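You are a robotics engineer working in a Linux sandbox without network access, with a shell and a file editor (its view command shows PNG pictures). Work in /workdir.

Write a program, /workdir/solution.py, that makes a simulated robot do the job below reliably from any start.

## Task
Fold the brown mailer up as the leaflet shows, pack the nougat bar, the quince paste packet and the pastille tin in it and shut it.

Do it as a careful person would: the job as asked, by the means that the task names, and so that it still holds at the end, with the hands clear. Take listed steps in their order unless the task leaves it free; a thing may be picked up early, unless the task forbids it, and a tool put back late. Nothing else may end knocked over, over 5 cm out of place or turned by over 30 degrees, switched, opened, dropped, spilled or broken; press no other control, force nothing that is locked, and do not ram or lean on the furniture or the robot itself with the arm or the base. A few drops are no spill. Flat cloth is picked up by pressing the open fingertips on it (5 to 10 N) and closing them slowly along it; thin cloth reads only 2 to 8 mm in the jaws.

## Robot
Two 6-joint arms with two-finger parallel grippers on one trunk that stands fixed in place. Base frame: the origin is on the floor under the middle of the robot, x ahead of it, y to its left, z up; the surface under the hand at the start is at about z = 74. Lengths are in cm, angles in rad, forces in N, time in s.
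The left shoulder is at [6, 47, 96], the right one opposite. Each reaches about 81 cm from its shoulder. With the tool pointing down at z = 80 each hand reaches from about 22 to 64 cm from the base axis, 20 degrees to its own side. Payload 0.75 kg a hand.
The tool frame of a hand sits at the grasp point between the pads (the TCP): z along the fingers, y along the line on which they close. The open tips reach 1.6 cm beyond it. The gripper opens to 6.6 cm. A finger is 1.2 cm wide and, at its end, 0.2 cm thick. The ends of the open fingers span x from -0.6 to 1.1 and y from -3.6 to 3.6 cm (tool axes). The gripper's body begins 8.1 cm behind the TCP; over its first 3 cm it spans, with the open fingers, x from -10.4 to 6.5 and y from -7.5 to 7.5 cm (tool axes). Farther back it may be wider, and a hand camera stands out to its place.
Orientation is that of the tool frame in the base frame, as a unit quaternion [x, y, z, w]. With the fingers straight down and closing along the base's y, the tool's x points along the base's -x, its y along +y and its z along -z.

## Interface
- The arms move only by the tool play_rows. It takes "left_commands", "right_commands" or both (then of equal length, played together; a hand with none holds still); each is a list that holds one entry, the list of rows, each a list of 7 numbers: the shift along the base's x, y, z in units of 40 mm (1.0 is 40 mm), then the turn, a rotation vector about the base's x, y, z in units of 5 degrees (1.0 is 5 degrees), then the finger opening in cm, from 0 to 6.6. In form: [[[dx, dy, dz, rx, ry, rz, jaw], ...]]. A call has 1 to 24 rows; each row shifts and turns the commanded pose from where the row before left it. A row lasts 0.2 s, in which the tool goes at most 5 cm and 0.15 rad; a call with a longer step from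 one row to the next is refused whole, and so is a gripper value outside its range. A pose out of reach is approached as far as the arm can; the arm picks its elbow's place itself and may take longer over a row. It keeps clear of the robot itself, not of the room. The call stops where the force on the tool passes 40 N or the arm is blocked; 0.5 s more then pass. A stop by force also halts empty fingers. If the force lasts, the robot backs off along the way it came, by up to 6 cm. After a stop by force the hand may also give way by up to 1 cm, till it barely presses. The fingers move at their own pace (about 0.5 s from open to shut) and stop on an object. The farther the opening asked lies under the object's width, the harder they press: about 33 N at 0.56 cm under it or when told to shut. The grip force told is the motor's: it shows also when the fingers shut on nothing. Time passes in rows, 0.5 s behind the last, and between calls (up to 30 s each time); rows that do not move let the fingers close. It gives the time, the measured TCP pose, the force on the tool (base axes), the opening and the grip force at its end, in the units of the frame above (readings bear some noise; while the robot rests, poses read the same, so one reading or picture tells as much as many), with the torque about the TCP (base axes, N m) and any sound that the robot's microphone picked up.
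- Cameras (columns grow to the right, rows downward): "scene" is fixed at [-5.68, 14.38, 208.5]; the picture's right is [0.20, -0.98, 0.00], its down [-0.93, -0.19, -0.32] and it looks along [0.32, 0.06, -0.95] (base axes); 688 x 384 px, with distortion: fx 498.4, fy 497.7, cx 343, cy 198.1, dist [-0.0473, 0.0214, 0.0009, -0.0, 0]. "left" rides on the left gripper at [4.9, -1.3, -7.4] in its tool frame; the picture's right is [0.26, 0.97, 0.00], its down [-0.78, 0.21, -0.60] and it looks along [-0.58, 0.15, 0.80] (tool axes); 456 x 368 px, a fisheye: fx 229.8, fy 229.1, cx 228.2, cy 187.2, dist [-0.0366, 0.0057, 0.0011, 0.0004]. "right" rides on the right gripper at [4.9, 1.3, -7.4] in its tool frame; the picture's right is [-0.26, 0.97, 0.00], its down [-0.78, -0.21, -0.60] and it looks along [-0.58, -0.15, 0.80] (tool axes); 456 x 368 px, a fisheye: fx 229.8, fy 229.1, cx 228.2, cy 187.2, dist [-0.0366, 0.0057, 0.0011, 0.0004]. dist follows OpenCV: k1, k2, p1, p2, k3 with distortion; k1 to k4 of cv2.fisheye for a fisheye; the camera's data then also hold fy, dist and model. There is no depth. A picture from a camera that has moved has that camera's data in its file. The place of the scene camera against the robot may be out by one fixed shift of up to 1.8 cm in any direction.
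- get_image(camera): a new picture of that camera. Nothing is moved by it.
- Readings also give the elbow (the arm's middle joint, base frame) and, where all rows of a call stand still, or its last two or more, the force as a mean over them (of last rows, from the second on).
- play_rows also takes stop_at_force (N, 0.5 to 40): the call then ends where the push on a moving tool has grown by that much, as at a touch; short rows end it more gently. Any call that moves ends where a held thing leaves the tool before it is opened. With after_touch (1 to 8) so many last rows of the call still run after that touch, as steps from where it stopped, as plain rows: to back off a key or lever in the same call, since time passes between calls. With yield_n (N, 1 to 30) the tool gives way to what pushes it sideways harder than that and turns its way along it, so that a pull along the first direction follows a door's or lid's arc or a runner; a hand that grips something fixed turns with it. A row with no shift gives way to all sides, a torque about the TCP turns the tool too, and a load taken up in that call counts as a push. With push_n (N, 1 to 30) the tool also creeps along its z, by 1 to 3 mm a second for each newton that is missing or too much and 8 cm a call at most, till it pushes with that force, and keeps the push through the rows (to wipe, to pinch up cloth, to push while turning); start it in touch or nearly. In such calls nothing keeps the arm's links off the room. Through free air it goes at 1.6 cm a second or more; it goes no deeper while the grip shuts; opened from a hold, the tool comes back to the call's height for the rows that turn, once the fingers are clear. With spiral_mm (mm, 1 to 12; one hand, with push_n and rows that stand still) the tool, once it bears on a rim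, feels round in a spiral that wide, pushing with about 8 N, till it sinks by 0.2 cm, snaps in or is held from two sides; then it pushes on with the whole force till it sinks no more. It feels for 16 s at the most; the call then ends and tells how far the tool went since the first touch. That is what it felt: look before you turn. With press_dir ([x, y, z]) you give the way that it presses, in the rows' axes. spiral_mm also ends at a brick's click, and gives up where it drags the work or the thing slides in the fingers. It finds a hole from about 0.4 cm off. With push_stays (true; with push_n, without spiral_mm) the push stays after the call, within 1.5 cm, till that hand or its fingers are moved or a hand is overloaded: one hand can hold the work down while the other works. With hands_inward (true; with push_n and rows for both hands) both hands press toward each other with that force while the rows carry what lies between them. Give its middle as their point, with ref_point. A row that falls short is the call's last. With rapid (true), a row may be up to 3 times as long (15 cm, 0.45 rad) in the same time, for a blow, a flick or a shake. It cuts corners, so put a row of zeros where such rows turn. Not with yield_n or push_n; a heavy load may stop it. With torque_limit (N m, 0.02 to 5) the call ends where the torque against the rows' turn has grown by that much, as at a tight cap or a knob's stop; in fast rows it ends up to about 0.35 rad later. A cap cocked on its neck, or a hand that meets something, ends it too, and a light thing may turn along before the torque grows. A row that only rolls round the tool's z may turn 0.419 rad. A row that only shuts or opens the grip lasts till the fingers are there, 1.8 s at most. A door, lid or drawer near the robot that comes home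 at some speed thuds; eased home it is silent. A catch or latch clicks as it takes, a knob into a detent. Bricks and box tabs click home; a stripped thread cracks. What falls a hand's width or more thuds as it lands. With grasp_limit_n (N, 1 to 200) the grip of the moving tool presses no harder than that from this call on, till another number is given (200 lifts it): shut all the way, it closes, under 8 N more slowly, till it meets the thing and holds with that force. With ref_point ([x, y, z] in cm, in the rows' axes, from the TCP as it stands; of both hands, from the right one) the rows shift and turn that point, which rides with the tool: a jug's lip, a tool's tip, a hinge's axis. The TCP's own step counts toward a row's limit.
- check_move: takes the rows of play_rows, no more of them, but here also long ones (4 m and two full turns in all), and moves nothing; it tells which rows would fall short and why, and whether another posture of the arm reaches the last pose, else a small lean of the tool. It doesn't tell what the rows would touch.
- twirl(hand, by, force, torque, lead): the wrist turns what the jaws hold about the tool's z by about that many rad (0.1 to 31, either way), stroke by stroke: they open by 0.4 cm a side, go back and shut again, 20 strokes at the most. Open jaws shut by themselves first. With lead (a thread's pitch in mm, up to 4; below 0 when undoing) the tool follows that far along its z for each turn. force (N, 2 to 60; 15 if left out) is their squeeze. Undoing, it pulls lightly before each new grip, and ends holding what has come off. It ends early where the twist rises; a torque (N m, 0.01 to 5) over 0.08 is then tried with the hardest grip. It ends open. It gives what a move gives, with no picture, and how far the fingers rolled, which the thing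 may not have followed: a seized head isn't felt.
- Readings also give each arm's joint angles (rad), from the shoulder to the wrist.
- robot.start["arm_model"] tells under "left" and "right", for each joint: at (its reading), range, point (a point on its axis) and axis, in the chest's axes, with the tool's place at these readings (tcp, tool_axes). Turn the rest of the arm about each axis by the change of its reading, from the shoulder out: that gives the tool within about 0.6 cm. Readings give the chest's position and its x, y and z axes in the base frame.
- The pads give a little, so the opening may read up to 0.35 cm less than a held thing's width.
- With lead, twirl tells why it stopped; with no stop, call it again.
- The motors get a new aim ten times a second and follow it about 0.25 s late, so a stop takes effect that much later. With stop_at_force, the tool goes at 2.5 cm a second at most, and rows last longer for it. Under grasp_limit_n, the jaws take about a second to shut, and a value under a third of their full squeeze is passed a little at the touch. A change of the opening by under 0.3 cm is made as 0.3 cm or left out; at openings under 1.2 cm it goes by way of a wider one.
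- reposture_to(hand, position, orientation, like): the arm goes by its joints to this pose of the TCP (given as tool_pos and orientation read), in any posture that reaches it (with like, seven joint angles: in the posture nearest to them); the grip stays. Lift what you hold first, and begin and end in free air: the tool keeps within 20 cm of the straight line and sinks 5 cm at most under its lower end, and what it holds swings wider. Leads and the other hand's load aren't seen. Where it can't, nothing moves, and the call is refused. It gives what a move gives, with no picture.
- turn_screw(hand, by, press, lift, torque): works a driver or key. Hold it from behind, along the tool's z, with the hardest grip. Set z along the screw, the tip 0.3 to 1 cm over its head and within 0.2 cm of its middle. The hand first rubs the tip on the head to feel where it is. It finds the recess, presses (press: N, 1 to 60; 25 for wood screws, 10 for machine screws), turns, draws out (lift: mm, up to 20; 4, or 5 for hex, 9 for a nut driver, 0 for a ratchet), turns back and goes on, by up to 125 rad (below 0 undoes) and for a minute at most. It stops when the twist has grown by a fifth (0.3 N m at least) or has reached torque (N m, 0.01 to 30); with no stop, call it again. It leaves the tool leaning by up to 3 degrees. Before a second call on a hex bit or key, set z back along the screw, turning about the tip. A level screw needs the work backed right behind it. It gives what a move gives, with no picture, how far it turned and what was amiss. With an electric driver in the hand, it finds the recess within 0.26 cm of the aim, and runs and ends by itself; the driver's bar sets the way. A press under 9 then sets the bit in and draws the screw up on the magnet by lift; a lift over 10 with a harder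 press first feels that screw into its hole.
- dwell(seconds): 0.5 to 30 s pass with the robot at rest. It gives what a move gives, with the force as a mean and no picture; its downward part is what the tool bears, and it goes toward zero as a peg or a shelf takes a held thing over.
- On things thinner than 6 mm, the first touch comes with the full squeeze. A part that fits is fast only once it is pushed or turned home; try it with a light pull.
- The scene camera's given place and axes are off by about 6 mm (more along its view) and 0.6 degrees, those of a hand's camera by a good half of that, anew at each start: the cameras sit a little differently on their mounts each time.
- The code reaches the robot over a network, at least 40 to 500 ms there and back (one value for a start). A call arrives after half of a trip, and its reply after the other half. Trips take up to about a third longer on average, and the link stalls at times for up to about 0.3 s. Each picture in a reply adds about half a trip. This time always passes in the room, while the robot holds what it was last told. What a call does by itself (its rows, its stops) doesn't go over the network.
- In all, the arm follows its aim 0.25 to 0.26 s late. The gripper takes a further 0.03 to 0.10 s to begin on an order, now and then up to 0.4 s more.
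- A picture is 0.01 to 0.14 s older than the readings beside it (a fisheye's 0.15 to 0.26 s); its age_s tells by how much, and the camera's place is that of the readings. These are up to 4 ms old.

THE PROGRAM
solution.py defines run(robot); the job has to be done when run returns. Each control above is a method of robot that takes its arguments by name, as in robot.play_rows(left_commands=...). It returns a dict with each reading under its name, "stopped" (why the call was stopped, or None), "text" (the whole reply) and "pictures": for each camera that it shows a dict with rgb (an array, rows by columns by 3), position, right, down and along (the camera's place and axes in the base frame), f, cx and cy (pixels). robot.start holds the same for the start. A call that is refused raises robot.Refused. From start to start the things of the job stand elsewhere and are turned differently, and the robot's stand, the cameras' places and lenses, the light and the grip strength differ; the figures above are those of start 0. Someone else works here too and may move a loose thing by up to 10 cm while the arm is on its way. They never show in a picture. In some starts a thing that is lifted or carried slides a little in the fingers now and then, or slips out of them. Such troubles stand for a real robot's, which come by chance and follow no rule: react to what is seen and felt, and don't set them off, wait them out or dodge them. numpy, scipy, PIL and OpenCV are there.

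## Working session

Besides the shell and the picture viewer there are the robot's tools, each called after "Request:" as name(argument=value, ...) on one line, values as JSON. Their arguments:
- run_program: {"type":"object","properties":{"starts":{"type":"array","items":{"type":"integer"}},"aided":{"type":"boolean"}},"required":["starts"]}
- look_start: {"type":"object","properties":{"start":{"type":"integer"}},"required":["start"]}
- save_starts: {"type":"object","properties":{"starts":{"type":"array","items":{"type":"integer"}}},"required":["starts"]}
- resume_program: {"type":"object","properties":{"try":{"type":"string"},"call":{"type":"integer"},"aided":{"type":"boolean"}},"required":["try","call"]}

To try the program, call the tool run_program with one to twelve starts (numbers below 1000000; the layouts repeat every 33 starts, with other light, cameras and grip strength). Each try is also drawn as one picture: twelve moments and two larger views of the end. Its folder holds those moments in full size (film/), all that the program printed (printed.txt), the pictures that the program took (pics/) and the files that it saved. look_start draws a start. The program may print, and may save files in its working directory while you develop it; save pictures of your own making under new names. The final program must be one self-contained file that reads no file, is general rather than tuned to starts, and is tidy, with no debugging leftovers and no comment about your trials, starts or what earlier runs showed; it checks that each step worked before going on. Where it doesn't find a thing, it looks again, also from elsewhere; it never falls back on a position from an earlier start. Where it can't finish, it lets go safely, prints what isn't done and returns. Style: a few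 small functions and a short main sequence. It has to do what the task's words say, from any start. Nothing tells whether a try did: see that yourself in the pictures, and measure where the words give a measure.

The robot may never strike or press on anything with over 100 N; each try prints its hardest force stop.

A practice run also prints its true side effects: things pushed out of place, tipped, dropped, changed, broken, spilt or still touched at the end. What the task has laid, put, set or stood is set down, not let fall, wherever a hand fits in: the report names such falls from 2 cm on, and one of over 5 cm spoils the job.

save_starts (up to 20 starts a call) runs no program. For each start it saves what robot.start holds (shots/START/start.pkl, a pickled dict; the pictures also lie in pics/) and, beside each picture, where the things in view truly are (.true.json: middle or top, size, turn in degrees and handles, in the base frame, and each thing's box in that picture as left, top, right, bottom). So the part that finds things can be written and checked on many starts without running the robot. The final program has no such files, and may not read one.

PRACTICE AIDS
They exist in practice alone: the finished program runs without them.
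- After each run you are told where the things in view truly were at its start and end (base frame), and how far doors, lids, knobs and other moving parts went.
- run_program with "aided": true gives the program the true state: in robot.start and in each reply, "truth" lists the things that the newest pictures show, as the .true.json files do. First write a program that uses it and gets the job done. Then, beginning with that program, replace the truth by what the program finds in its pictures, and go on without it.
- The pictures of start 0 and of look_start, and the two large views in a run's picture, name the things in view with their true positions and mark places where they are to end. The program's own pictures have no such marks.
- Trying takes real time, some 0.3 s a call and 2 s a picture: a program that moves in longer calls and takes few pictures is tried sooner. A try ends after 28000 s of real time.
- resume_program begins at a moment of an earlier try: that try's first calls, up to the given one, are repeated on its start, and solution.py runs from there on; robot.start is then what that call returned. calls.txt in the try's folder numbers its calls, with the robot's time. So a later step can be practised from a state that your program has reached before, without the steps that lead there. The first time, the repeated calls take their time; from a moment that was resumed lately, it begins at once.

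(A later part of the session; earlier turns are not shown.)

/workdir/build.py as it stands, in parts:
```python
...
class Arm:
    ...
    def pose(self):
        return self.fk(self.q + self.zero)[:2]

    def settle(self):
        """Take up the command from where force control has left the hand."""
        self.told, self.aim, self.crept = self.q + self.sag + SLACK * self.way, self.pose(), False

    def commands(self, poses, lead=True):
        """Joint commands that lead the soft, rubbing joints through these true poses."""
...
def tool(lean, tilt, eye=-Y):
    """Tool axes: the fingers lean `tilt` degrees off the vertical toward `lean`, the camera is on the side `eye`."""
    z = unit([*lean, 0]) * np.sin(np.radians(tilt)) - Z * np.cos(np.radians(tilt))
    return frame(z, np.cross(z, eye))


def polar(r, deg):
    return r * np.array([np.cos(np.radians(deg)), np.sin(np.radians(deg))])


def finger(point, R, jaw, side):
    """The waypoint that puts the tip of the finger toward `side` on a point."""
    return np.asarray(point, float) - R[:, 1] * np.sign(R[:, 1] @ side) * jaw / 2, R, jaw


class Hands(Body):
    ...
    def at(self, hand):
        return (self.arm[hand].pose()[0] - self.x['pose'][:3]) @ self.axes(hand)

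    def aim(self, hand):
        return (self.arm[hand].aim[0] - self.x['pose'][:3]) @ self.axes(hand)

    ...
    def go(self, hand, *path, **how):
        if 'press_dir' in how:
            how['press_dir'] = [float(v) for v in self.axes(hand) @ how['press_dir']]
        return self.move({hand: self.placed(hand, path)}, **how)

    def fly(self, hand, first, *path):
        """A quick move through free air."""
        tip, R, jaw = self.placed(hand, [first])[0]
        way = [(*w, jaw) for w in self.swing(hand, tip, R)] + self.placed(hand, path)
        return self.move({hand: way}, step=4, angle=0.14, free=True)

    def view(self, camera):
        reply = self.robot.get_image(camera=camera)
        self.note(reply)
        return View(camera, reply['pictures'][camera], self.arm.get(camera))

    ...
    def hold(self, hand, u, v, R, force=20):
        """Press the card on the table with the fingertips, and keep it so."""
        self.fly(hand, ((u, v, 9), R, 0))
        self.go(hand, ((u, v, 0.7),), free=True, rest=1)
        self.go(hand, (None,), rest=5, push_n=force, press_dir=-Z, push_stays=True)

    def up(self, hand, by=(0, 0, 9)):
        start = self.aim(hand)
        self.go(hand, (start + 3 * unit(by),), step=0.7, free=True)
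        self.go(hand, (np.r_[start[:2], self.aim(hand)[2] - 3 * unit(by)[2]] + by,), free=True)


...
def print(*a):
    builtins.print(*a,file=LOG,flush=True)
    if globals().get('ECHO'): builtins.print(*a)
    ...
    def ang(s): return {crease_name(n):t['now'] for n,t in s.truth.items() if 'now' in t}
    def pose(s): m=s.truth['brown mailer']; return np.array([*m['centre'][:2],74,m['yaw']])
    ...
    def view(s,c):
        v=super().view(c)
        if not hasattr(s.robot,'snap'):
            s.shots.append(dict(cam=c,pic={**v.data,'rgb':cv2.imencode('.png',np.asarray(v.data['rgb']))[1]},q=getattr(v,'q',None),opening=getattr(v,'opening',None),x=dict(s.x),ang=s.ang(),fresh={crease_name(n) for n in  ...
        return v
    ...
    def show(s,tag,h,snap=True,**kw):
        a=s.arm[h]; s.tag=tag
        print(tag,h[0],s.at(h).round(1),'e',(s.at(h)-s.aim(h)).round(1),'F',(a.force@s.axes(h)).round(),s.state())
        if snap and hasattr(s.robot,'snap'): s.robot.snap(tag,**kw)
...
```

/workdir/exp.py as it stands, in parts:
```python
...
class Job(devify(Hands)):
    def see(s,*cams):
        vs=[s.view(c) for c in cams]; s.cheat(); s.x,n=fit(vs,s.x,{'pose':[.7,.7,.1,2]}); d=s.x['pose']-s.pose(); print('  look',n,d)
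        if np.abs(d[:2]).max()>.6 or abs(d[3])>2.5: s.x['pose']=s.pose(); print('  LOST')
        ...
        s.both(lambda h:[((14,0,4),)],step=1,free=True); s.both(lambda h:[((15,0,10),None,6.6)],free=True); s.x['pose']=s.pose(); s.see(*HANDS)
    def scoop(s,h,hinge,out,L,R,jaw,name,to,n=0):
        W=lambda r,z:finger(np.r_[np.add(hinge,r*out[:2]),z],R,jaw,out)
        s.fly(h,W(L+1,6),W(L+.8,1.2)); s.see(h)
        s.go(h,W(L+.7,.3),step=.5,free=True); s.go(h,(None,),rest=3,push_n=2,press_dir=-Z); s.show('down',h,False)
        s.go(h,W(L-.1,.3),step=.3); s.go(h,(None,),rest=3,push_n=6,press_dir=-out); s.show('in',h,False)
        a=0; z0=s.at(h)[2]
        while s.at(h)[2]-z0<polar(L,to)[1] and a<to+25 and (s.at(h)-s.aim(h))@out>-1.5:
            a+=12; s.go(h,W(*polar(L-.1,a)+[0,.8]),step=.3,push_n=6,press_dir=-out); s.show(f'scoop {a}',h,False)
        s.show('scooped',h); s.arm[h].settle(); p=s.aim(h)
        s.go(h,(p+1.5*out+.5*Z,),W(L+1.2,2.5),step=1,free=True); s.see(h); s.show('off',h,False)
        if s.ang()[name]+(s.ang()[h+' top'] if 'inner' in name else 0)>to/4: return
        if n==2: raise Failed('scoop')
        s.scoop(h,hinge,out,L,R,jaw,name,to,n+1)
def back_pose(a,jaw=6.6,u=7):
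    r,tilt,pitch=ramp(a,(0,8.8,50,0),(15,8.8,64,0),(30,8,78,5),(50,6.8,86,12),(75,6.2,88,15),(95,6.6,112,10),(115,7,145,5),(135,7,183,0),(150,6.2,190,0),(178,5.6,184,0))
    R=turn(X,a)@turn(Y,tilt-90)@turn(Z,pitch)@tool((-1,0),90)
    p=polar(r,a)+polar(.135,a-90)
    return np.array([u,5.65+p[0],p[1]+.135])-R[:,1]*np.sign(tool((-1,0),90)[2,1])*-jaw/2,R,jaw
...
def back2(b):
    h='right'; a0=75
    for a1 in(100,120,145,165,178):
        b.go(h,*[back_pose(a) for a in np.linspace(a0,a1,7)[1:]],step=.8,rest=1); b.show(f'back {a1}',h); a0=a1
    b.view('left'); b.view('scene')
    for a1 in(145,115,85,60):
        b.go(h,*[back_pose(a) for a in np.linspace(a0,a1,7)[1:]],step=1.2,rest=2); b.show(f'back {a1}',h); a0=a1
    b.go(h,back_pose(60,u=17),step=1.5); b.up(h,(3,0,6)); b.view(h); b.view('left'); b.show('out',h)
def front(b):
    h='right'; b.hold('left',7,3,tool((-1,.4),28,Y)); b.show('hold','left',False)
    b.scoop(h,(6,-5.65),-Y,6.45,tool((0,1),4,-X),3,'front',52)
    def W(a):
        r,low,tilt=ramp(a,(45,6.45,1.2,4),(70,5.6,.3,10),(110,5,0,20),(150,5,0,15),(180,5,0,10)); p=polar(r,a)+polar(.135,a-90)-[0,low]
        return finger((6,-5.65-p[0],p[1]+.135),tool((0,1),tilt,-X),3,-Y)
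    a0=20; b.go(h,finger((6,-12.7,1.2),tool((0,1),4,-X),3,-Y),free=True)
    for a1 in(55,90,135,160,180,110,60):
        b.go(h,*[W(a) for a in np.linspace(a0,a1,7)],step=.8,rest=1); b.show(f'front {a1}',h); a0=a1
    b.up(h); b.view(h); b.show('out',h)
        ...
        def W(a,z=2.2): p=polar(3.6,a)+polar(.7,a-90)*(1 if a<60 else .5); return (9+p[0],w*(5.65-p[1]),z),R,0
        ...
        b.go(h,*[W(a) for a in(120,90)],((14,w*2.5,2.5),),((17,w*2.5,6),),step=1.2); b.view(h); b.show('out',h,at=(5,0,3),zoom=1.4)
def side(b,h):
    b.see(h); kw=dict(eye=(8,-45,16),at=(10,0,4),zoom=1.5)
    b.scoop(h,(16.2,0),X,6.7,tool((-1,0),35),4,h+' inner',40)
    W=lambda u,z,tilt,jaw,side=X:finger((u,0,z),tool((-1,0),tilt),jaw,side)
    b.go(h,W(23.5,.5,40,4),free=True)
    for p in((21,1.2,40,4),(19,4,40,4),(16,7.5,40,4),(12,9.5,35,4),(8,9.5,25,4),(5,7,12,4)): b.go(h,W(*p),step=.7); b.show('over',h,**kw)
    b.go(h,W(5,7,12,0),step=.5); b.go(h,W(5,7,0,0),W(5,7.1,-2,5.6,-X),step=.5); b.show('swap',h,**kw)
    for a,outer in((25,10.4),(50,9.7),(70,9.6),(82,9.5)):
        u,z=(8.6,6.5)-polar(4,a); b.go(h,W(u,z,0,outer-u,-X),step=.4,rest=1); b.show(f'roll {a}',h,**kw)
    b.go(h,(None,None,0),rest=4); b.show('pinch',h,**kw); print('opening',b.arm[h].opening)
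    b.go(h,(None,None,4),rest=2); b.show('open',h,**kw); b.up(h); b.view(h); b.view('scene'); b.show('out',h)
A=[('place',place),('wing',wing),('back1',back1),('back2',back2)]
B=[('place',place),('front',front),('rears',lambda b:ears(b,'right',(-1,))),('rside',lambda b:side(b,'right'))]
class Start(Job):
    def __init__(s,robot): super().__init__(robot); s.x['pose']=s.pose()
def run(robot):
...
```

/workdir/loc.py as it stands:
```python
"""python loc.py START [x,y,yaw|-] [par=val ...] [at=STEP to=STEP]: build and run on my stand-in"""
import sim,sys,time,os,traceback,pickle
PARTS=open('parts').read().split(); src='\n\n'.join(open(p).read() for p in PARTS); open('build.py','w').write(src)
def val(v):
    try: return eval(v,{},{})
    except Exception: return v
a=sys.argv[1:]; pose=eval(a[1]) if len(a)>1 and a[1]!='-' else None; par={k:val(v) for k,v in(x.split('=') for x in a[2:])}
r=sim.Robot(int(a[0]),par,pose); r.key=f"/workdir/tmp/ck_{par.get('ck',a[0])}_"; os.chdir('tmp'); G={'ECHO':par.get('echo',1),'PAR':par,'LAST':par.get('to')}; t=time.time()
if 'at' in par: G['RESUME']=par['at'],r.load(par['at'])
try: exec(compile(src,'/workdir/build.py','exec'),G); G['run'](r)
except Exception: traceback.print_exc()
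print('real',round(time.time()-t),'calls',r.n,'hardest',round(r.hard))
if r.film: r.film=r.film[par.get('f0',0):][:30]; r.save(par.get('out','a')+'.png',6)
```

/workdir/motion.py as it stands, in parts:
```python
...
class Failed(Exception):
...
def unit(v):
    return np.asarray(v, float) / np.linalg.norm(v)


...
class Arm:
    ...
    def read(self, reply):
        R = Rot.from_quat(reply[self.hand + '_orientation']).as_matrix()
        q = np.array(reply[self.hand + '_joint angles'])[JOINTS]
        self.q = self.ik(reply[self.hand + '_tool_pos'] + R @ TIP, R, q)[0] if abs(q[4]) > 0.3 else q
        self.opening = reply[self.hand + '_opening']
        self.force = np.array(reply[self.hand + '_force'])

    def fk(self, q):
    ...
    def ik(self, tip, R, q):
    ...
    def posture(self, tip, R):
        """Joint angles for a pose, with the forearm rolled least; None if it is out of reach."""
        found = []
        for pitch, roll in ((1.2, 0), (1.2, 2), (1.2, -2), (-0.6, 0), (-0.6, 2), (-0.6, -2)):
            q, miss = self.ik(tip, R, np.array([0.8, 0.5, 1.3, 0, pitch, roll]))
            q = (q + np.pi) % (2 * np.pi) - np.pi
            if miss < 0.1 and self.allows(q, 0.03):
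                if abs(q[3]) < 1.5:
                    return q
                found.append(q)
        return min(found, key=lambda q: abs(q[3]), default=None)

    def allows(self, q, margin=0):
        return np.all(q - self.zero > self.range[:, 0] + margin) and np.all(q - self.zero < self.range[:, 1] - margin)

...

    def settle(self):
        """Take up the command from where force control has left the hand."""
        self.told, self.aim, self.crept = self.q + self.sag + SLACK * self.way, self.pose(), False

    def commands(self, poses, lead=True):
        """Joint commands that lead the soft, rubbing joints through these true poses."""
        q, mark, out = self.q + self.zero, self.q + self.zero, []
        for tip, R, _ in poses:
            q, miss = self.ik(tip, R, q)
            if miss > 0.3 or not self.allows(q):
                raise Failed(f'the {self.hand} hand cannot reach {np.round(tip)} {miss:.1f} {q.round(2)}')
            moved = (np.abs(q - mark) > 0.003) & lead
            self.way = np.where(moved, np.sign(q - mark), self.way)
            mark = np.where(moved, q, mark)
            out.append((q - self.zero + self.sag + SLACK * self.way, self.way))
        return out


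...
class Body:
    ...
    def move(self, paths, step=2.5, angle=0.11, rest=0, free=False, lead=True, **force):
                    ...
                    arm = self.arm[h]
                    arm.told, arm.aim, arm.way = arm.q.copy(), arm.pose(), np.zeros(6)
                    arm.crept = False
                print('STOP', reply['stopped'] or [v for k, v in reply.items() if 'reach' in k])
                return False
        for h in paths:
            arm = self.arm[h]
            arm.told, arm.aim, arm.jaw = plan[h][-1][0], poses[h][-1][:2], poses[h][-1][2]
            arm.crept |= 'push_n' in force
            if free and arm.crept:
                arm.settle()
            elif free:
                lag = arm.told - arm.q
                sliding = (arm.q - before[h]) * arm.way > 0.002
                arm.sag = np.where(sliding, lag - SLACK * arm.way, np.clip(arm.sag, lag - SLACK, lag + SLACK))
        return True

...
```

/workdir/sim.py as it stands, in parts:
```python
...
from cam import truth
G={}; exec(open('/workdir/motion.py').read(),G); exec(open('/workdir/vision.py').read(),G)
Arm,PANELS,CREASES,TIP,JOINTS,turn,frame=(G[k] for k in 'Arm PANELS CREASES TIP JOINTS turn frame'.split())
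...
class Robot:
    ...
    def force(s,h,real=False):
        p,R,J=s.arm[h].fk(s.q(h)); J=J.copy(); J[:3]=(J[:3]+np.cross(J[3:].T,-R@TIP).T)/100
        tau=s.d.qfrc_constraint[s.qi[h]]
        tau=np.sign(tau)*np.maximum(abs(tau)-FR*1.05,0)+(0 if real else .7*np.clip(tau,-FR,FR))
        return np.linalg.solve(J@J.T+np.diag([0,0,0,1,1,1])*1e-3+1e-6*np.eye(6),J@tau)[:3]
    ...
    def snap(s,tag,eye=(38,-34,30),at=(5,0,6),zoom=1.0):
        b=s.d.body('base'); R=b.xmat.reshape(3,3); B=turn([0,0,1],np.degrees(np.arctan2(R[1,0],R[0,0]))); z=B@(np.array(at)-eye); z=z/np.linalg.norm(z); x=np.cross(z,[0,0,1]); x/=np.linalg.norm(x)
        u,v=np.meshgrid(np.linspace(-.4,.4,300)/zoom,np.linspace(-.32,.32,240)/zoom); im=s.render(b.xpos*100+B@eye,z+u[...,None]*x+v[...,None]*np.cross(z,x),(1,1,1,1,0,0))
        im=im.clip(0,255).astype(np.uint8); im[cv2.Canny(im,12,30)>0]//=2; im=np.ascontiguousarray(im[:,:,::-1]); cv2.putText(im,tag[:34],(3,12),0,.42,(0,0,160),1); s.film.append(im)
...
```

```bash
cd /workdir && python - <<'E'
s=open('/workdir/motion.py').read()
a=s.index('        """Joint angles for a pose, with'); b=s.index('    def allows')
s=s[:a]+'''        """Joint angles for a pose, with the wrist bent the usual way; None if it is out of reach."""
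        for roll, spin in ((0, 0), (0, 2), (0, -2), (1.5, -1), (-1.5, 1)):
            q, miss = self.ik(tip, R, np.array([0.8 if self.hand == 'right' else -0.8, 0.5, 1.3, roll, 1.2, spin]))
            if q[4] < 0:
                q = q * [1, 1, 1, 1, -1, 1] + [0, 0, 0, np.pi, 0, np.pi]
            q = (q + np.pi) % (2 * np.pi) - np.pi
            if miss < 0.1 and self.allows(q, 0.03):
                return q
        return None

'''+s[b:]
open('/workdir/motion.py','w').write(s)
s=open('/workdir/exp.py').read()
s=s.replace("(95,6.6,112,10),(115,7,145,5),(135,7,183,0),(150,6.2,190,0),(178,5.6,184,0)","(100,6.2,112,13),(120,6.2,135,10),(145,6.2,164,5),(178,5.6,183,0)")
s=s.replace("b.hold('left',7,3,tool((-1,.4),28,Y))","b.hold('left',7,4.6,tool((-1,.2),25,Y))")
s=s.replace("s.go(h,W(L-.1,.3),step=.3); s.go(h,(None,),rest=3,push_n=6,press_dir=-out)","s.go(h,W(L-.1,.1),step=.3); s.go(h,(None,),rest=3,push_n=6,press_dir=-out-.4*Z)")
s=s.replace("""for a1 in(100,120,145,165,178):
        b.go(h,*[back_pose(a) for a in np.linspace(a0,a1,7)[1:]],step=.8,rest=1); b.show(f'back {a1}',h); a0=a1""","""for a1 in(100,120,140,152,165,178):
        b.go(h,*[back_pose(a) for a in np.linspace(a0,a1,5)[1:]],step=.8,rest=1); b.show(f'back {a1}',h); a0=a1
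        if (b.at(h)-b.aim(h))[2]>1.3: break""")
s=s.replace("for a1 in(145,115,85,60)","for a1 in(130,100,75,55)").replace("back_pose(60,u=17)","back_pose(55,u=17)")
s=s.replace("for a1 in(55,90,135,160,180,110,60):\n","for a1 in(55,90,130,142,154,166,178,110,55):\n        if a1>a0>130 and (b.at(h)-b.aim(h))[2]>.9: continue\n")
open('/workdir/exp.py','w').write(s)
E
timeout 570 python loc.py 26 - at=front 2>&1 | cut -c1-130 | head -70
```

```text
== front call 18 t 29.7
hold l [6.6 4.8 0.3] e [-0.4  0.2 -0.4] F [ 16. -15.  26.] box[-0.   0.5  0.1] 
  look 93 [ 0.07  0.14 -0.01 -0.  ]
   !! call 8: platform near
   !! call 9: platform near
down r [  6.1 -11.4   0.1] e [ 0.1 -0.  -0.3] F [ 4. -3.  7.] box[-0.   0.1  0. ] 
in r [  6.  -10.7   0.1] e [-0.  -0.2 -0.1] F [ 13. -11.  10.] box[-0.   0.1 -0. ] 
   !! call 12: platform near
scoop 12 r [  6.3 -10.    1.7] e [ 0.3  0.4 -0.6] F [ 1. -5. -6.] box[-0.2  0.2 -1.4] F=14
scoop 24 r [ 6.5 -9.3  3. ] e [ 0.5  0.7 -0.5] F [ 2. -7. -5.] box[-0.4  0.3 -2.3] F=26
scoop 36 r [ 6.3 -8.4  4.3] e [ 0.3  0.9 -0.3] F [ 1. -6. -3.] box[-0.4  0.3 -2.3] F=40
scoop 48 r [ 6.2 -6.9  5.6] e [ 0.2  1.5 -0. ] F [-0. -4. -2.] box[-0.4  0.3 -2.3] F=57
scooped r [ 6.2 -6.9  5.6] e [ 0.2  1.5 -0. ] F [-0. -4. -2.] box[-0.4  0.3 -2.3] F=57
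  look 89 [ 0.03  0.16 -0.01 -0.08]
off r [  5.1 -12.1   2.3] e [-0.2  0.4 -0.3] F [1. 1. 7.] box[ 0.   0.2 -0.1] F=23
front 55 r [ 6.  -7.9  4.4] e [ 0.  -0.1  0. ] F [-2. -1. -6.] box[ 0.   0.2 -0.1] F=54
front 90 r [ 6.  -4.3  5.8] e [ 0.  -0.   0.1] F [-2. -1. -4.] box[ 0.   0.2 -0.1] F=89
front 130 r [ 6.1 -1.1  4.5] e [ 0.1  0.  -0. ] F [12. -9.  5.] box[ 0.   0.2 -0.1] F=130
front 142 r [ 6.1 -0.4  3.8] e [ 0.1 -0.   0. ] F [ 13. -10.   6.] box[ 0.   0.2 -0.1] F=140 Rfe=-3 Lfe=-3
front 154 r [ 6.  -0.   3.3] e [-0.  -0.3  0.5] F [ 15. -15.  12.] box[ 0.   0.2 -0.1] F=146 Rfe=-3 Lfe=-3
front 166 r [5.8 0.2 3.1] e [-0.2 -0.5  1.3] F [ 19. -21.  22.] box[-0.1  0.2 -0.2] F=148 Rfe=-3 Lfe=-3
front 110 r [ 6.  -2.6  5.4] e [ 0.   0.1 -0. ] F [-12.   8.  -5.] box[-0.1  0.2 -0.3] F=109
front 55 r [ 6.  -7.8  4.4] e [ 0. -0. -0.] F [3. 0. 6.] box[-0.1  0.2 -0.3] F=78
out r [ 6.  -7.8 13.4] e [ 0. -0.  0.] F [-1.  2. -6.] box[-0.1  0.2 -0.3] F=77
== rears call 47 t 90.3
ear 60 r [11.  -2.7  2.3] e [-0.1 -0.   0.1] F [ 7. -7. 10.] box[-0.1  0.2 -0.3] F=81 Rfe=65
ear 110 r [ 8.  -2.1  2.3] e [-0.1  0.   0.1] F [ 8. -7. 10.] box[-0.1  0.2 -0.3] F=81 Rfe=112
ear 150 r [ 6.  -3.5  2.3] e [-0.1  0.   0.1] F [1. 3. 7.] box[-0.1  0.2 -0.3] F=75 Rfe=150
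out r [16.8 -2.5  6. ] e [-0.2  0.   0. ] F [ -6.   8. -10.] box[-0.1  0.2 -0.3] F=74 Rfe=80
== rside call 55 t 111.7
  look 219 [ 0.14  0.08 -0.    0.07]
  look 194 [ 0.12  0.07 -0.02  0.12]
down r [22.   0.   1.2] e [-0.   0.  -0.3] F [ 2. -9. 12.] box[0.1 0.1 0.1] F=74 Rfe=80
in r [21.9  0.   1.2] e [ 0.7  0.  -0. ] F [11. -6. 14.] box[0.1 0.1 0.1] F=74 Rfe=80
scoop 12 r [20.1 -0.   3.2] e [-0.9 -0.  -0.1] F [ 2.  1. -9.] box[0.1 0.1 0.1] F=74 Rfe=80
scoop 24 r [18.5 -0.   4.5] e [-2.1 -0.  -0.2] F [ 1.  1. -9.] box[0.1 0.1 0.1] F=74 Rfe=80
scooped r [18.5 -0.   4.5] e [-2.1 -0.  -0.2] F [ 1.  1. -9.] box[0.1 0.1 0.1] F=74 Rfe=80
  look 166 [ 0.11  0.06 -0.01  0.13]
off r [22.4 -0.   3.6] e [-0. -0. -0.] F [-2. -1.  9.] box[0.1 0.1 0.1] F=74 Rfe=80
  look 207 [ 0.13  0.07 -0.02  0.11]
down r [22.   0.   1.2] e [-0.   0.  -0.2] F [ 6. -8. 12.] box[0.1 0.1 0.1] F=74 Rfe=80
in r [21.9  0.   1.2] e [ 0.7  0.  -0. ] F [11. -6. 14.] box[0.1 0.1 0.1] F=74 Rfe=80
scoop 12 r [20.2 -0.   3.2] e [-0.9 -0.  -0.1] F [ 2.  1. -9.] box[0.1 0.1 0.1] F=74 Rfe=80
scoop 24 r [18.5 -0.   4.5] e [-2.  -0.  -0.2] F [ 1.  1. -9.] box[0.1 0.1 0.1] F=74 Rfe=80
scooped r [18.5 -0.   4.5] e [-2.  -0.  -0.2] F [ 1.  1. -9.] box[0.1 0.1 0.1] F=74 Rfe=80
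  look 164 [ 0.12  0.07 -0.01  0.12]
off r [22.4 -0.   3.6] e [-0.  0. -0.] F [-2. -1.  9.] box[0.1 0.1 0.1] F=74 Rfe=80
  look 208 [ 0.11  0.07 -0.02  0.14]
down r [22.   0.   1.2] e [-0.   0.  -0.3] F [ 6. -8. 12.] box[0.1 0.1 0.1] F=74 Rfe=80
in r [21.9  0.   1.2] e [ 0.7  0.  -0. ] F [11. -6. 14.] box[0.1 0.1 0.1] F=74 Rfe=80
scoop 12 r [20.2 -0.   3.2] e [-0.9 -0.  -0.1] F [ 2.  1. -9.] box[0.1 0.1 0.1] F=74 Rfe=80
scoop 24 r [18.5 -0.   4.5] e [-2.1 -0.  -0.2] F [ 1.  1. -9.] box[0.1 0.1 0.1] F=74 Rfe=80
scooped r [18.5 -0.   4.5] e [-2.1 -0.  -0.2] F [ 1.  1. -9.] box[0.1 0.1 0.1] F=74 Rfe=80
  look 164 [ 0.11  0.07 -0.01  0.16]
off r [22.4 -0.   3.6] e [-0.  0. -0.] F [-2. -1.  9.] box[0.1 0.1 0.2] F=74 Rfe=80
FAILED scoop
time 153.7
real 23 calls 68 hardest 38
```

```bash
cd /workdir && python - <<'E'
s=open('/workdir/exp.py').read()
a=s.index("        s.go(h,W(L+.7,.3)"); b=s.index("        s.show('scooped',h)")
s=s[:a]+'''        s.go(h,W(L+.45,.3),step=.5,free=True); s.go(h,(None,),rest=3,push_n=2,press_dir=-Z); s.show('down',h,False)
        s.go(h,W(L-.3,.2),step=.25,rest=1); s.show('in',h,False); z0=s.at(h)[2]
        s.go(h,W(L-.3,1.6),step=.12,lead=False,push_n=6,press_dir=-out); s.show('ease',h,False); a=3
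        while s.at(h)[2]-z0<polar(L,to-6)[1] and a<to+25 and (s.at(h)-s.aim(h))@out>-1.5:
            a+=12; s.go(h,W(*polar(L-.3,a)+[0,1.6]),step=.3,lead=False,push_n=6,press_dir=-out); s.show(f'scoop {a}',h,False)
        s.arm[h].commands([(s.arm[h].pose()[0]+Z*.5,s.arm[h].aim[1],0)])
'''+s[b:]
s=s.replace("s.show('scooped',h); s.arm[h].settle()","hasattr(s.robot,'snap') and s.robot.snap('scooped'); s.arm[h].settle()")
open('/workdir/exp.py','w').write(s)
E
timeout 570 python loc.py 26 - at=rside 2>&1 | cut -c1-130 | head -40
```

```text
== rside call 55 t 111.7
  look 217 [ 0.14  0.08 -0.01  0.09]
  look 195 [ 0.12  0.07 -0.02  0.13]
down r [21.7  0.   1.2] e [-0.   0.  -0.2] F [ 2. -9. 12.] box[0.1 0.1 0.1] F=74 Rfe=80
in r [21.2  0.2  1.2] e [ 0.3  0.2 -0.1] F [ 14. -10.  16.] box[0.1 0.1 0.1] F=74 Rfe=80
ease r [21.2  0.   1.2] e [ 0.2  0.  -1.6] F [ 3.  5. -9.] box[ 0.2 -0.   0.4] F=74 Rfe=80
scoop 15 r [21.  -0.   2.5] e [ 0.3 -0.  -1.9] F [ 8.  7. -8.] box[ 0.2 -0.   0.6] F=74 Ro=6 Rfe=80
scoop 27 r [20.8 -0.1  3.8] e [ 0.5 -0.1 -1.9] F [ 9.  4. -7.] box[ 0.2 -0.1  0.7] F=74 Ro=11 Rfe=80
scoop 39 r [20.5 -0.1  4.9] e [ 1.  -0.1 -1.8] F [10.  1. -7.] box[ 0.2 -0.1  0.8] F=74 Ro=16 Rfe=80
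scoop 51 r [20.1 -0.1  5.9] e [ 1.6 -0.1 -1.8] F [ 9.  1. -6.] box[ 0.2 -0.1  0.9] F=74 Ro=20 Rfe=80
  look 165 [ 0.15  0.08 -0.02  0.1 ]
off r [21.7  0.6  4.2] e [-1.   0.3  0.5] F [-2. -1.  9.] box[0.2 0.1 0.1] F=74 Ro=3 Rt=4 Ri=4 Rfe=80
  look 212 [ 0.14  0.09 -0.02  0.12]
down r [21.7  0.1  1.2] e [-0.   0.1 -0.2] F [ 6. -7. 11.] box[0.1 0.1 0.1] F=74 Ro=3 Rt=4 Ri=3 Rfe=80
in r [21.1  0.1  1.2] e [ 0.2  0.1 -0.1] F [ 12. -10.  15.] box[0.1 0.1 0.1] F=74 Ro=3 Rt=4 Ri=3 Rfe=80
ease r [20.5 -0.3  1.2] e [-0.4 -0.3 -1.5] F [ 2. -1. -7.] box[0.1 0.1 0.1] F=74 Ro=3 Rt=4 Ri=3 Rfe=80
scoop 15 r [18.9 -0.3  2.7] e [-1.8 -0.3 -1.7] F [ 2.  1. -9.] box[0.1 0.1 0.1] F=74 Ro=3 Rt=12 Ri=13 Rfe=80
  look 167 [ 0.14  0.09 -0.02  0.1 ]
off r [21.8  0.1  4. ] e [-0.6  0.1  0.4] F [-6.  9. -9.] box[0.1 0.1 0.1] F=74 Ro=5 Rt=9 Ri=10 Rfe=80
over r [19.6  0.2  2.4] e [ 0.1  0.2 -0.1] F [ 2.  1. -8.] box[0.1 0.1 0.1] F=74 Ro=5 Rt=9 Ri=10 Rfe=80
over r [17.6  0.4  5.1] e [ 0.1  0.4 -0.2] F [ 2.  1. -9.] box[0.1 0.1 0.1] F=74 Ro=13 Rt=14 Ri=14 Rfe=80
over r [14.5  0.6  8.5] e [ 0.1  0.6 -0.3] F [ 1.  2. -8.] box[0.1 0.1 0.1] F=74 Ro=32 Rt=24 Ri=20 Rfe=80
over r [10.4  0.9 10.5] e [ 0.   0.9 -0.2] F [  9. -10.   5.] box[0.1 0.1 0.1] F=74 Ro=54 Rt=31 Ri=26 Rfe=80
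over r [ 6.   1.  10.2] e [-0.2  1.  -0.1] F [ 12. -10.   3.] box[0.1 0.1 0.1] F=74 Ro=72 Rt=40 Ri=33 Rfe=83
over r [2.7 1.  7.4] e [-0.3  1.  -0.1] F [ 15. -11.   3.] box[0.1 0.1 0.1] F=74 Ro=87 Rt=53 Ri=44 Rfe=88
swap r [7.4 0.9 7.1] e [-0.4  0.9 -0.1] F [-15.  11.  -3.] box[0.1 0.1 0.1] F=76 Ro=40 Rt=54 Ri=59 Rfe=76
roll 25 r [6.9 1.1 6.4] e [-0.8  1.1  1.6] F [-9.  5. 20.] box[0.1 0.1 0.1] F=82 Ro=42 Rt=100 Ri=20 Rfe=116
roll 50 r [7.5 0.7 3.5] e [-0.4  0.7  0.1] F [ 1. -1.  6.] box[0.1 0.1 0.1] F=65 Ro=37 Rt=89 Ri=69 Rfe=126
roll 70 r [8.1 0.8 2.7] e [-0.3  0.8 -0. ] F [-14.  10.  -4.] box[0.1 0.1 0.1] F=65 Ro=22 Rt=86 Ri=78 Rfe=104
roll 82 r [8.3 0.7 2.6] e [-0.5  0.7  0. ] F [-13.  10.  -4.] box[0.1 0.1 0.1] F=66 Ro=22 Rt=87 Ri=79 Rfe=105
pinch r [8.3 0.6 2.6] e [-0.5  0.6  0. ] F [-13.  10.  -4.] box[0.1 0.1 0.1] F=67 Ro=21 Rt=83 Ri=76 Rfe=100
opening 0
open r [7.9 0.6 2.9] e [-0.9  0.6  0.3] F [-10.   7.  -3.] box[0.1 0.1 0. ] F=69 Rt=55 Ri=100 Rfe=80
out r [ 8.9  0.3 11.4] e [ 0.1  0.3 -0.2] F [-0.  2. -6.] box[0.1 0.1 0. ] F=69 Ro=35 Rt=49 Ri=50 Rfe=80
== end call 96 t 176.3
time 176.3
real 20 calls 41 hardest 30
```

```bash
cd /workdir && python - <<'E'
s=open('/workdir/motion.py').read()
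a=s.index('    def settle(self)'); b=s.index('    def commands(self')
s=s[:a]+'''    def follow(self, shift):
        """Book a shift of the command that force control has made."""
        tip, R, _ = self.fk(self.told)
        self.told, self.aim = self.ik(tip + shift, R, self.told)[0], (self.aim[0] + shift, self.aim[1])

'''+s[b:]
s=s.replace('''            arm.crept |= 'push_n' in force
            if free and arm.crept:
                arm.settle()
''','''            off = arm.pose()[0] - arm.aim[0]
            if 'push_n' in force:
                arm.follow(unit(force['press_dir']) * (off @ unit(force['press_dir'])))
                arm.crept = True
            elif free and arm.crept:
                arm.follow(off)
                arm.crept = False
''')
open('/workdir/motion.py','w').write(s)
s=open('/workdir/exp.py').read()
a=s.index("    def scoop("); b=s.index("def back_pose")
s=s[:a]+'''    def scoop(s,h,hinge,out,L,R,jaw,name,to,n=0):
        W=lambda r,z:finger(np.r_[np.add(hinge,r*out[:2]),z],R,jaw,out)
        s.fly(h,W(L+1,6),W(L+.8,1.2)); s.see(h)
        s.go(h,W(L+.45,.3),step=.5,free=True); s.go(h,(None,),rest=3,push_n=2,press_dir=-Z); s.show('down',h,False)
        s.go(h,(s.aim(h)-.75*out-.1*Z,),step=.25,rest=1); s.show('in',h,False); z0=s.at(h)[2]
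        s.go(h,(s.aim(h)+1.5*Z,),step=.12,lead=False,push_n=6,press_dir=-out); s.show('ease',h,False)
        for _ in range(8):
            z=s.at(h)[2]-z0; dz=min(1.5,polar(L,to)[1]-z); r=(s.at(h)-W(0,0)[0])@out
            if dz<.4 or r<np.sqrt(L*L-z*z)-2.2: break
            s.go(h,(s.aim(h)+dz*Z+out*(np.sqrt(L*L-(z+dz)**2)-np.sqrt(L*L-z*z)),),step=.3,lead=False,push_n=6,press_dir=-out); s.show('rise',h,False)
        hasattr(s.robot,'snap') and s.robot.snap('scooped'); p=s.at(h)
        s.go(h,(p+2*out,),step=.7,free=True); s.go(h,W(L+1.5,max(2.5,z)),W(L+1.5,2.5),step=1.5,free=True); s.see(h); s.show('off',h,False); A=s.ang()
        if A[name]+(A[h+' top']+2*A[h+' outer'] if 'inner' in name else 0)>9: return
        if n==2: raise Failed('scoop')
        s.scoop(h,hinge,out,L,R,jaw,name,to,n+1)
'''+s[b:]
a=s.index("def side(b,h)"); b=s.index("A=[('place'")
s=s[:a]+'''def side(b,h):
    b.see(h); b.scoop(h,(9.33,0),X,13.59,tool((-1,0),30),4,h+' inner',36)
def side_point(outer,total,r=4):
    return np.array([9.33,.135])+polar(6.51,outer)+polar(.66,(outer+total)/2)+polar(r,total)+polar(.135,total-90)
def roll(b,h):
    kw=dict(eye=(8,-45,16),at=(10,0,4),zoom=1.5); W=lambda p,tilt,jaw,side=X:finger((p[0],0,p[1]),tool((-1,0),tilt),jaw,side)
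    b.go(h,W((24,1),50,5),W((21,.5),50,5),step=1,free=True)
    for P in(((8,20,50),(20,45,50),(40,80,50)),((58,110,45),(74,138,40),(87,160,35))):
        b.go(h,*[W(side_point(o,t),tilt,5) for o,t,tilt in P],step=.7); b.show('over',h,**kw)
    p=side_point(87,160); b.go(h,W(p,35,0),step=.5); b.go(h,W(p,3,0),W(p,3,5.5,-X),step=.5); b.show('swap',h,**kw)
    for t,outer in((180,10.7),(205,10.4),(230,9.8),(250,9.6),(262,9.5)):
        p=side_point(90,t); b.go(h,W(p,0,outer-p[0],-X),step=.4,rest=1); b.show(f'roll {t}',h,**kw)
    b.go(h,(None,None,0),rest=4); b.show('pinch',h,**kw); print('opening',b.arm[h].opening)
    b.go(h,(None,None,4),rest=2); b.show('open',h,**kw); b.up(h); b.view(h); b.view('scene'); b.show('out',h)
'''+s[b:]
s=s.replace("('rside',lambda b:side(b,'right'))]","('rside',lambda b:side(b,'right')),('rroll',lambda b:roll(b,'right'))]")
open('/workdir/exp.py','w').write(s)
E
(timeout 570 python loc.py 6 - at=wing out=b 2>&1 | cut -c1-130 > tmp/o6.txt &) ; timeout 570 python loc.py 26 - at=rside 2>&1 | cut -c1-130 | head -40; sleep 25; grep -v look tmp/o6.txt | head -36
```

```text
== rside call 55 t 111.7
  look 217 [ 0.14  0.08 -0.01  0.09]
  look 208 [ 0.11  0.08 -0.02  0.13]
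down r [21.6  0.   1. ] e [-0.  0.  0.] F [  2. -10.  11.] box[0.1 0.1 0.1] F=74 Rfe=80
in r [21.6  0.   1.1] e [0.7 0.  0.1] F [ 25. -10.  22.] box[0.1 0.1 0.1] F=74 Rfe=80
ease r [21.1 -0.2  1. ] e [-0.  -0.2 -1.4] F [ 6.  3. -7.] box[ 0.2 -0.   0.5] F=74 Rfe=80
rise r [20.9 -0.3  2.3] e [ 0.  -0.3 -1.6] F [ 7.  2. -8.] box[ 0.2 -0.   0.7] F=74 Ro=6 Rfe=80
rise r [20.7 -0.3  3.9] e [-0.  -0.3 -1.6] F [ 7.  1. -8.] box[ 0.2 -0.   0.7] F=74 Ro=12 Rfe=80
rise r [19.2 -0.2  5.6] e [ 0.  -0.2 -1.4] F [ 3.  1. -7.] box[ 0.2 -0.1  0.7] F=74 Rt=2 Ri=42 Rfe=80
rise r [17.3 -0.2  7.1] e [-0.  -0.2 -1.4] F [ 1.  2. -8.] box[ 0.2 -0.1  0.7] F=74 Rt=11 Ri=54 Rfe=80
  look 201 [ 0.13 -0.   -0.02  0.13]
off r [22.8  0.3  3.5] e [ 0.  0. -0.] F [-2. -1.  9.] box[ 0.1 -0.   0.1] F=74 Rt=10 Ri=30 Rfe=80
== rroll call 69 t 134.7
over r [13.8  0.  10.8] e [-0.1  0.   0.1] F [ 1.  2. -8.] box[ 0.1 -0.   0.1] F=74 Ro=34 Rt=18 Ri=35 Rfe=80
over r [ 3.3  0.  10.5] e [-0.2  0.   0.4] F [ 11. -10.   4.] box[ 0.1 -0.   0.1] F=74 Ro=73 Rt=43 Ri=46 Rfe=83
swap r [ 7.9 -0.1  8.8] e [-0.4 -0.1  0.3] F [-14.  10.  -3.] box[ 0.1 -0.   0.1] F=74 Ro=29 Rt=23 Ri=30 Rfe=80
roll 180 r [ 7.3 -0.1  7.5] e [-0.5 -0.1  0.3] F [ 15. -10.   3.] box[ 0.1 -0.   0.1] F=74 Ro=29 Rt=23 Ri=30 Rfe=80
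roll 205 r [ 7.3 -0.1  5.7] e [-0.5 -0.1  0.3] F [2. 0. 6.] box[ 0.1 -0.   0.1] F=74 Ro=29 Rt=23 Ri=30 Rfe=80
roll 230 r [ 7.4 -0.2  4.2] e [-0.6 -0.2  0.3] F [ 1. -0.  6.] box[ 0.1 -0.   0.1] F=74 Ro=29 Rt=23 Ri=30 Rfe=80
roll 250 r [ 7.9 -0.1  3.4] e [-0.5 -0.1  0.3] F [-0. -2.  6.] box[ 0.1 -0.   0.1] F=74 Ro=29 Rt=23 Ri=30 Rfe=80
roll 262 r [ 8.3 -0.1  2.9] e [-0.5 -0.1  0.2] F [-1. -1.  6.] box[ 0.1 -0.   0.1] F=74 Ro=29 Rt=23 Ri=30 Rfe=80
pinch r [ 8.3 -0.1  2.9] e [-0.5 -0.1  0.2] F [ 11. -11.   4.] box[ 0.1 -0.   0.1] F=74 Ro=29 Rt=23 Ri=30 Rfe=80
opening 0
open r [ 8.3 -0.1  2.9] e [-0.5 -0.1  0.2] F [ 11. -11.   4.] box[ 0.1 -0.   0.1] F=74 Ro=29 Rt=23 Ri=30 Rfe=80
out r [ 8.8  0.1 11.7] e [ 0.1  0.1 -0. ] F [-2.  0. -6.] box[ 0.1 -0.   0.1] F=74 Ro=29 Rt=23 Ri=30 Rfe=80
== end call 85 t 165.5
time 165.5
real 12 calls 30 hardest 35
```

```bash
cd /workdir && sed -i 's/W((24,1),50,5),W((21,.5),50,5),step=1,free=True)/W((24,1),50,5),W((22,.5),50,5),step=1,free=True); b.go(h,W((19.3,.7),50,5),step=.7)/; s/for P in(((8,20,50),(20,45,50),(40,80,50))/for P in(((10,30,50),(22,52,50),(40,80,50))/; s/def side_point(outer,total,r=4)/def side_point(outer,total,r=3.6)/' exp.py;  timeout 570 python loc.py 26 - at=rroll 2>&1 | cut -c1-130 | head -40; grep -v look tmp/o6.txt | tail -n +9 | head -26
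```

```text
== rroll call 69 t 134.7
over r [13.7  0.  10.4] e [-0.1  0.   0.1] F [ 2.  2. -8.] box[ 0.1 -0.   0.1] F=74 Ro=35 Rt=18 Ri=35 Rfe=80
over r [ 3.7  0.  10.3] e [-0.2  0.   0.4] F [11. -9.  4.] box[ 0.1 -0.   0.1] F=74 Ro=77 Rt=40 Ri=44 Rfe=85
swap r [ 8.3 -0.1  8.7] e [-0.4 -0.1  0.3] F [-14.  10.  -3.] box[ 0.1 -0.   0.1] F=74 Ro=33 Rt=26 Ri=31 Rfe=80
roll 180 r [ 7.5 -0.1  7.5] e [-0.5 -0.1  0.3] F [ 15. -10.   3.] box[ 0.1 -0.   0.1] F=74 Ro=33 Rt=26 Ri=31 Rfe=80
roll 205 r [ 7.4 -0.1  5.9] e [-0.5 -0.1  0.3] F [2. 0. 6.] box[ 0.1 -0.   0.1] F=74 Ro=33 Rt=26 Ri=31 Rfe=80
roll 230 r [ 7.5 -0.2  4.5] e [-0.5 -0.2  0.3] F [ 1. -0.  6.] box[ 0.1 -0.   0.1] F=74 Ro=33 Rt=26 Ri=31 Rfe=80
roll 250 r [ 8.  -0.1  3.7] e [-0.5 -0.1  0.3] F [-0. -2.  6.] box[ 0.1 -0.   0.1] F=74 Ro=33 Rt=26 Ri=31 Rfe=80
roll 262 r [ 8.3 -0.1  3.4] e [-0.5 -0.1  0.2] F [-1. -1.  6.] box[ 0.1 -0.   0.1] F=74 Ro=33 Rt=26 Ri=31 Rfe=80
pinch r [ 8.3 -0.1  3.4] e [-0.5 -0.1  0.2] F [ 11. -11.   4.] box[ 0.1 -0.   0.1] F=74 Ro=33 Rt=26 Ri=31 Rfe=80
opening 0
open r [ 8.3 -0.1  3.4] e [-0.5 -0.1  0.2] F [ 11. -11.   4.] box[ 0.1 -0.   0.1] F=74 Ro=33 Rt=26 Ri=31 Rfe=80
out r [ 8.9  0.1 12.1] e [ 0.1  0.1 -0. ] F [-2.  0. -6.] box[ 0.1 -0.   0.1] F=74 Ro=33 Rt=26 Ri=31 Rfe=80
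== end call 86 t 166.7
time 166.7
real 6 calls 17 hardest 18
```

```bash
cd /workdir && python - <<'E'
s=open('/workdir/exp.py').read()
s=s.replace("b.go(h,W(p,35,0),step=.5); b.go(h,W(p,3,0),W(p,3,5.5,-X),step=.5); b.show('swap',h,**kw)","b.go(h,W(p,35,2.5),step=.5); b.show('swap',h,**kw); b.go(h,W(p,35,0),step=.5); b.show('swap',h,**kw); b.go(h,W(p,3,0)); b.show('swap',h,**kw); b.go(h,W(p,3,5.5,-X),step=.5); b.show('swap',h,**kw); raise Failed()")
open('/workdir/exp2.py','w').write(s)
E
cp exp.py exp_.py; cp exp2.py exp.py; timeout 570 python loc.py 26 - at=rroll 2>&1 | cut -c1-130 | head -40; cp exp_.py exp.py; tail -n 32 tmp/o6.txt
```

```text
== rroll call 69 t 134.7
over r [13.7  0.  10.4] e [-0.1  0.   0.1] F [ 2.  2. -8.] box[ 0.1 -0.   0.1] F=74 Ro=35 Rt=18 Ri=35 Rfe=80
over r [ 3.7  0.  10.3] e [-0.2  0.   0.4] F [11. -9.  4.] box[ 0.1 -0.   0.1] F=74 Ro=77 Rt=40 Ri=44 Rfe=85
swap r [ 4.8 -0.   9.4] e [-0.2 -0.   0.1] F [-2. -0.  6.] box[ 0.1 -0.   0.1] F=74 Ro=65 Rt=48 Ri=50 Rfe=80
swap r [ 5.8 -0.   8.5] e [-0.1 -0.  -0. ] F [-3.  1.  5.] box[ 0.1 -0.   0.1] F=74 Ro=34 Rt=28 Ri=31 Rfe=80
swap r [ 5.5 -0.1  8.9] e [-0.5 -0.1  0.3] F [ 15. -10.   2.] box[ 0.1 -0.   0.1] F=74 Ro=34 Rt=28 Ri=31 Rfe=80
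swap r [ 8.3 -0.1  8.7] e [-0.4 -0.1  0.3] F [-14.  10.  -3.] box[ 0.1 -0.   0.1] F=74 Ro=34 Rt=28 Ri=31 Rfe=80
FAILED 
time 153.1
real 4 calls 8 hardest 18
ease r [11.7 18.7  2.5] e [ 0.   0.2 -1.4] F [ 8.  1. -2.] box[ 0.1 -0.1  0.5] 
rise r [11.5 18.7  3.5] e [ 0.   0.2 -2. ] F [ 6.  7. -5.] box[ 0.1 -0.1  0.5] Rw=10
rise r [10.9 18.7  5.3] e [ 0.   0.2 -1.7] F [ 7.  2. -4.] box[ 0.1 -0.1  0.4] Rw=30
rise r [10.4 18.7  6. ] e [ 0.   0.2 -1.4] F [ 6.  1. -3.] box[ 0.1 -0.1  0.4] Rw=39
  look 126 [ 0.03 -0.02 -0.11  0.5 ]
off r [13.3 18.8  5.4] e [-0.1  0.3  0.3] F [ 1. -6.  6.] box[ 0.  -0.   0.5] Rw=24
hold l [ 6.6 -1.8  0.5] e [-0.4  0.2  0. ] F [ 14. -11.  27.] box[ 0.1 -0.  -0.1] Rw=22
under r [ 8.8 16.   2.8] e [-0. -0. -0.] F [  9. -15.   7.] box[ 0.   0.1 -0.1] Rw=22
under r [ 5.  14.6  2.6] e [ 0.2  0.1 -0.1] F [ 12. -14.   7.] box[ 0.  -0.  -0.5] B=6 lid=-3 Rw=37
== back1 call 40 t 72.9
back 30 r [ 6.4 11.1  6.8] e [ 0.1  0.1 -0.1] F [-2.  0.  6.] box[ 0.  -0.  -0.5] B=31 lid=-2 tuck=-2 Rw=23
back 55 r [6.9 7.4 7.7] e [0.1 0.5 0.3] F [-2. 14. -8.] box[ 0.  -0.  -0.5] B=54 tuck=-2 Rw=22
back 75 r [6.9 4.4 7. ] e [-0.   0.2  0. ] F [-3. 11. -9.] box[ 0.  -0.  -0.5] B=74 tuck=-2 Rw=22
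  look 486 [0.14 0.26 0.05 0.51]
pinch r [7.1 7.3 6. ] e [ 0.1  0.  -0.1] F [  4. -11.   9.] box[0.  0.3 0.4] B=74 Rw=10
   !! call 36: force in row 3
STOP force in row 3
hold l [19.9  0.2  0.3] e [0. 0. 0.] F [0. 0. 0.] box[ 0.1  0.5 -1. ] B=74 Rw=12
== back2 call 54 t 100.3
back 100 r [8.2 1.9 6.3] e [-0.   0.2  0.5] F [  3. -11.   9.] box[ 0.3  0.5 -0.6] B=95 lid=11 Rfe=2 Rw=16
back 120 r [9.2 0.8 4.9] e [-0.1  0.1  0.5] F [ 1.  1. -6.] box[ 0.3  0.5 -0.5] B=113 lid=27 Rfe=2 Rw=17
back 140 r [9.9 0.3 3.8] e [-0.2  0.1  0.5] F [ 1.  2. -5.] box[ 0.4  0.5 -0.5] B=132 lid=40 Rw=17
back 152 r [10.   0.2  3.3] e [-0.3  0.1  0.8] F [-9. 15. -3.] box[ 0.4  0.5 -0.5] B=142 lid=42 Rbe=-3 Lbe=-3 Rw=17
back 165 r [9.9 0.2 3.2] e [-0.4  0.2  1.7] F [-7. 14.  6.] box[ 0.4  0.5 -0.5] B=147 lid=42 Rbe=-3 Lbe=-3 Rw=17
back 130 r [9.6 0.5 4.3] e [-0.1  0.1  0.5] F [-1. -2.  6.] box[ 0.4  0.5 -0.4] B=123 lid=42 Rbe=-3 Lbe=-3 Rw=18
back 100 r [8.2 1.8 6.2] e [-0.   0.1  0.5] F [-6. 11. -9.] box[ 0.4  0.5 -0.4] B=94 lid=34 Rbe=-3 Lbe=-3 Rw=18
back 75 r [6.9 4.3 7.4] e [-0.   0.1  0.5] F [-3. 11. -9.] box[ 0.4  0.5 -0.4] B=78 lid=31 Rbe=-3 Lbe=-3 Rw=18
back 55 r [6.8 7.  7.9] e [0.  0.1 0.5] F [  3. -12.   9.] box[ 0.4  0.5 -0.4] B=67 lid=24 Rbe=-3 Lbe=-3 Rw=17
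out r [19.8  6.9 13.4] e [0. 0. 0.] F [-4. 11. -8.] box[ 0.4  0.5 -0.4] B=71 lid=24 Rbe=-3 Lbe=-3 Rw=16
== end call 70 t 129.1
time 129.1
real 58 calls 53 hardest 48
```

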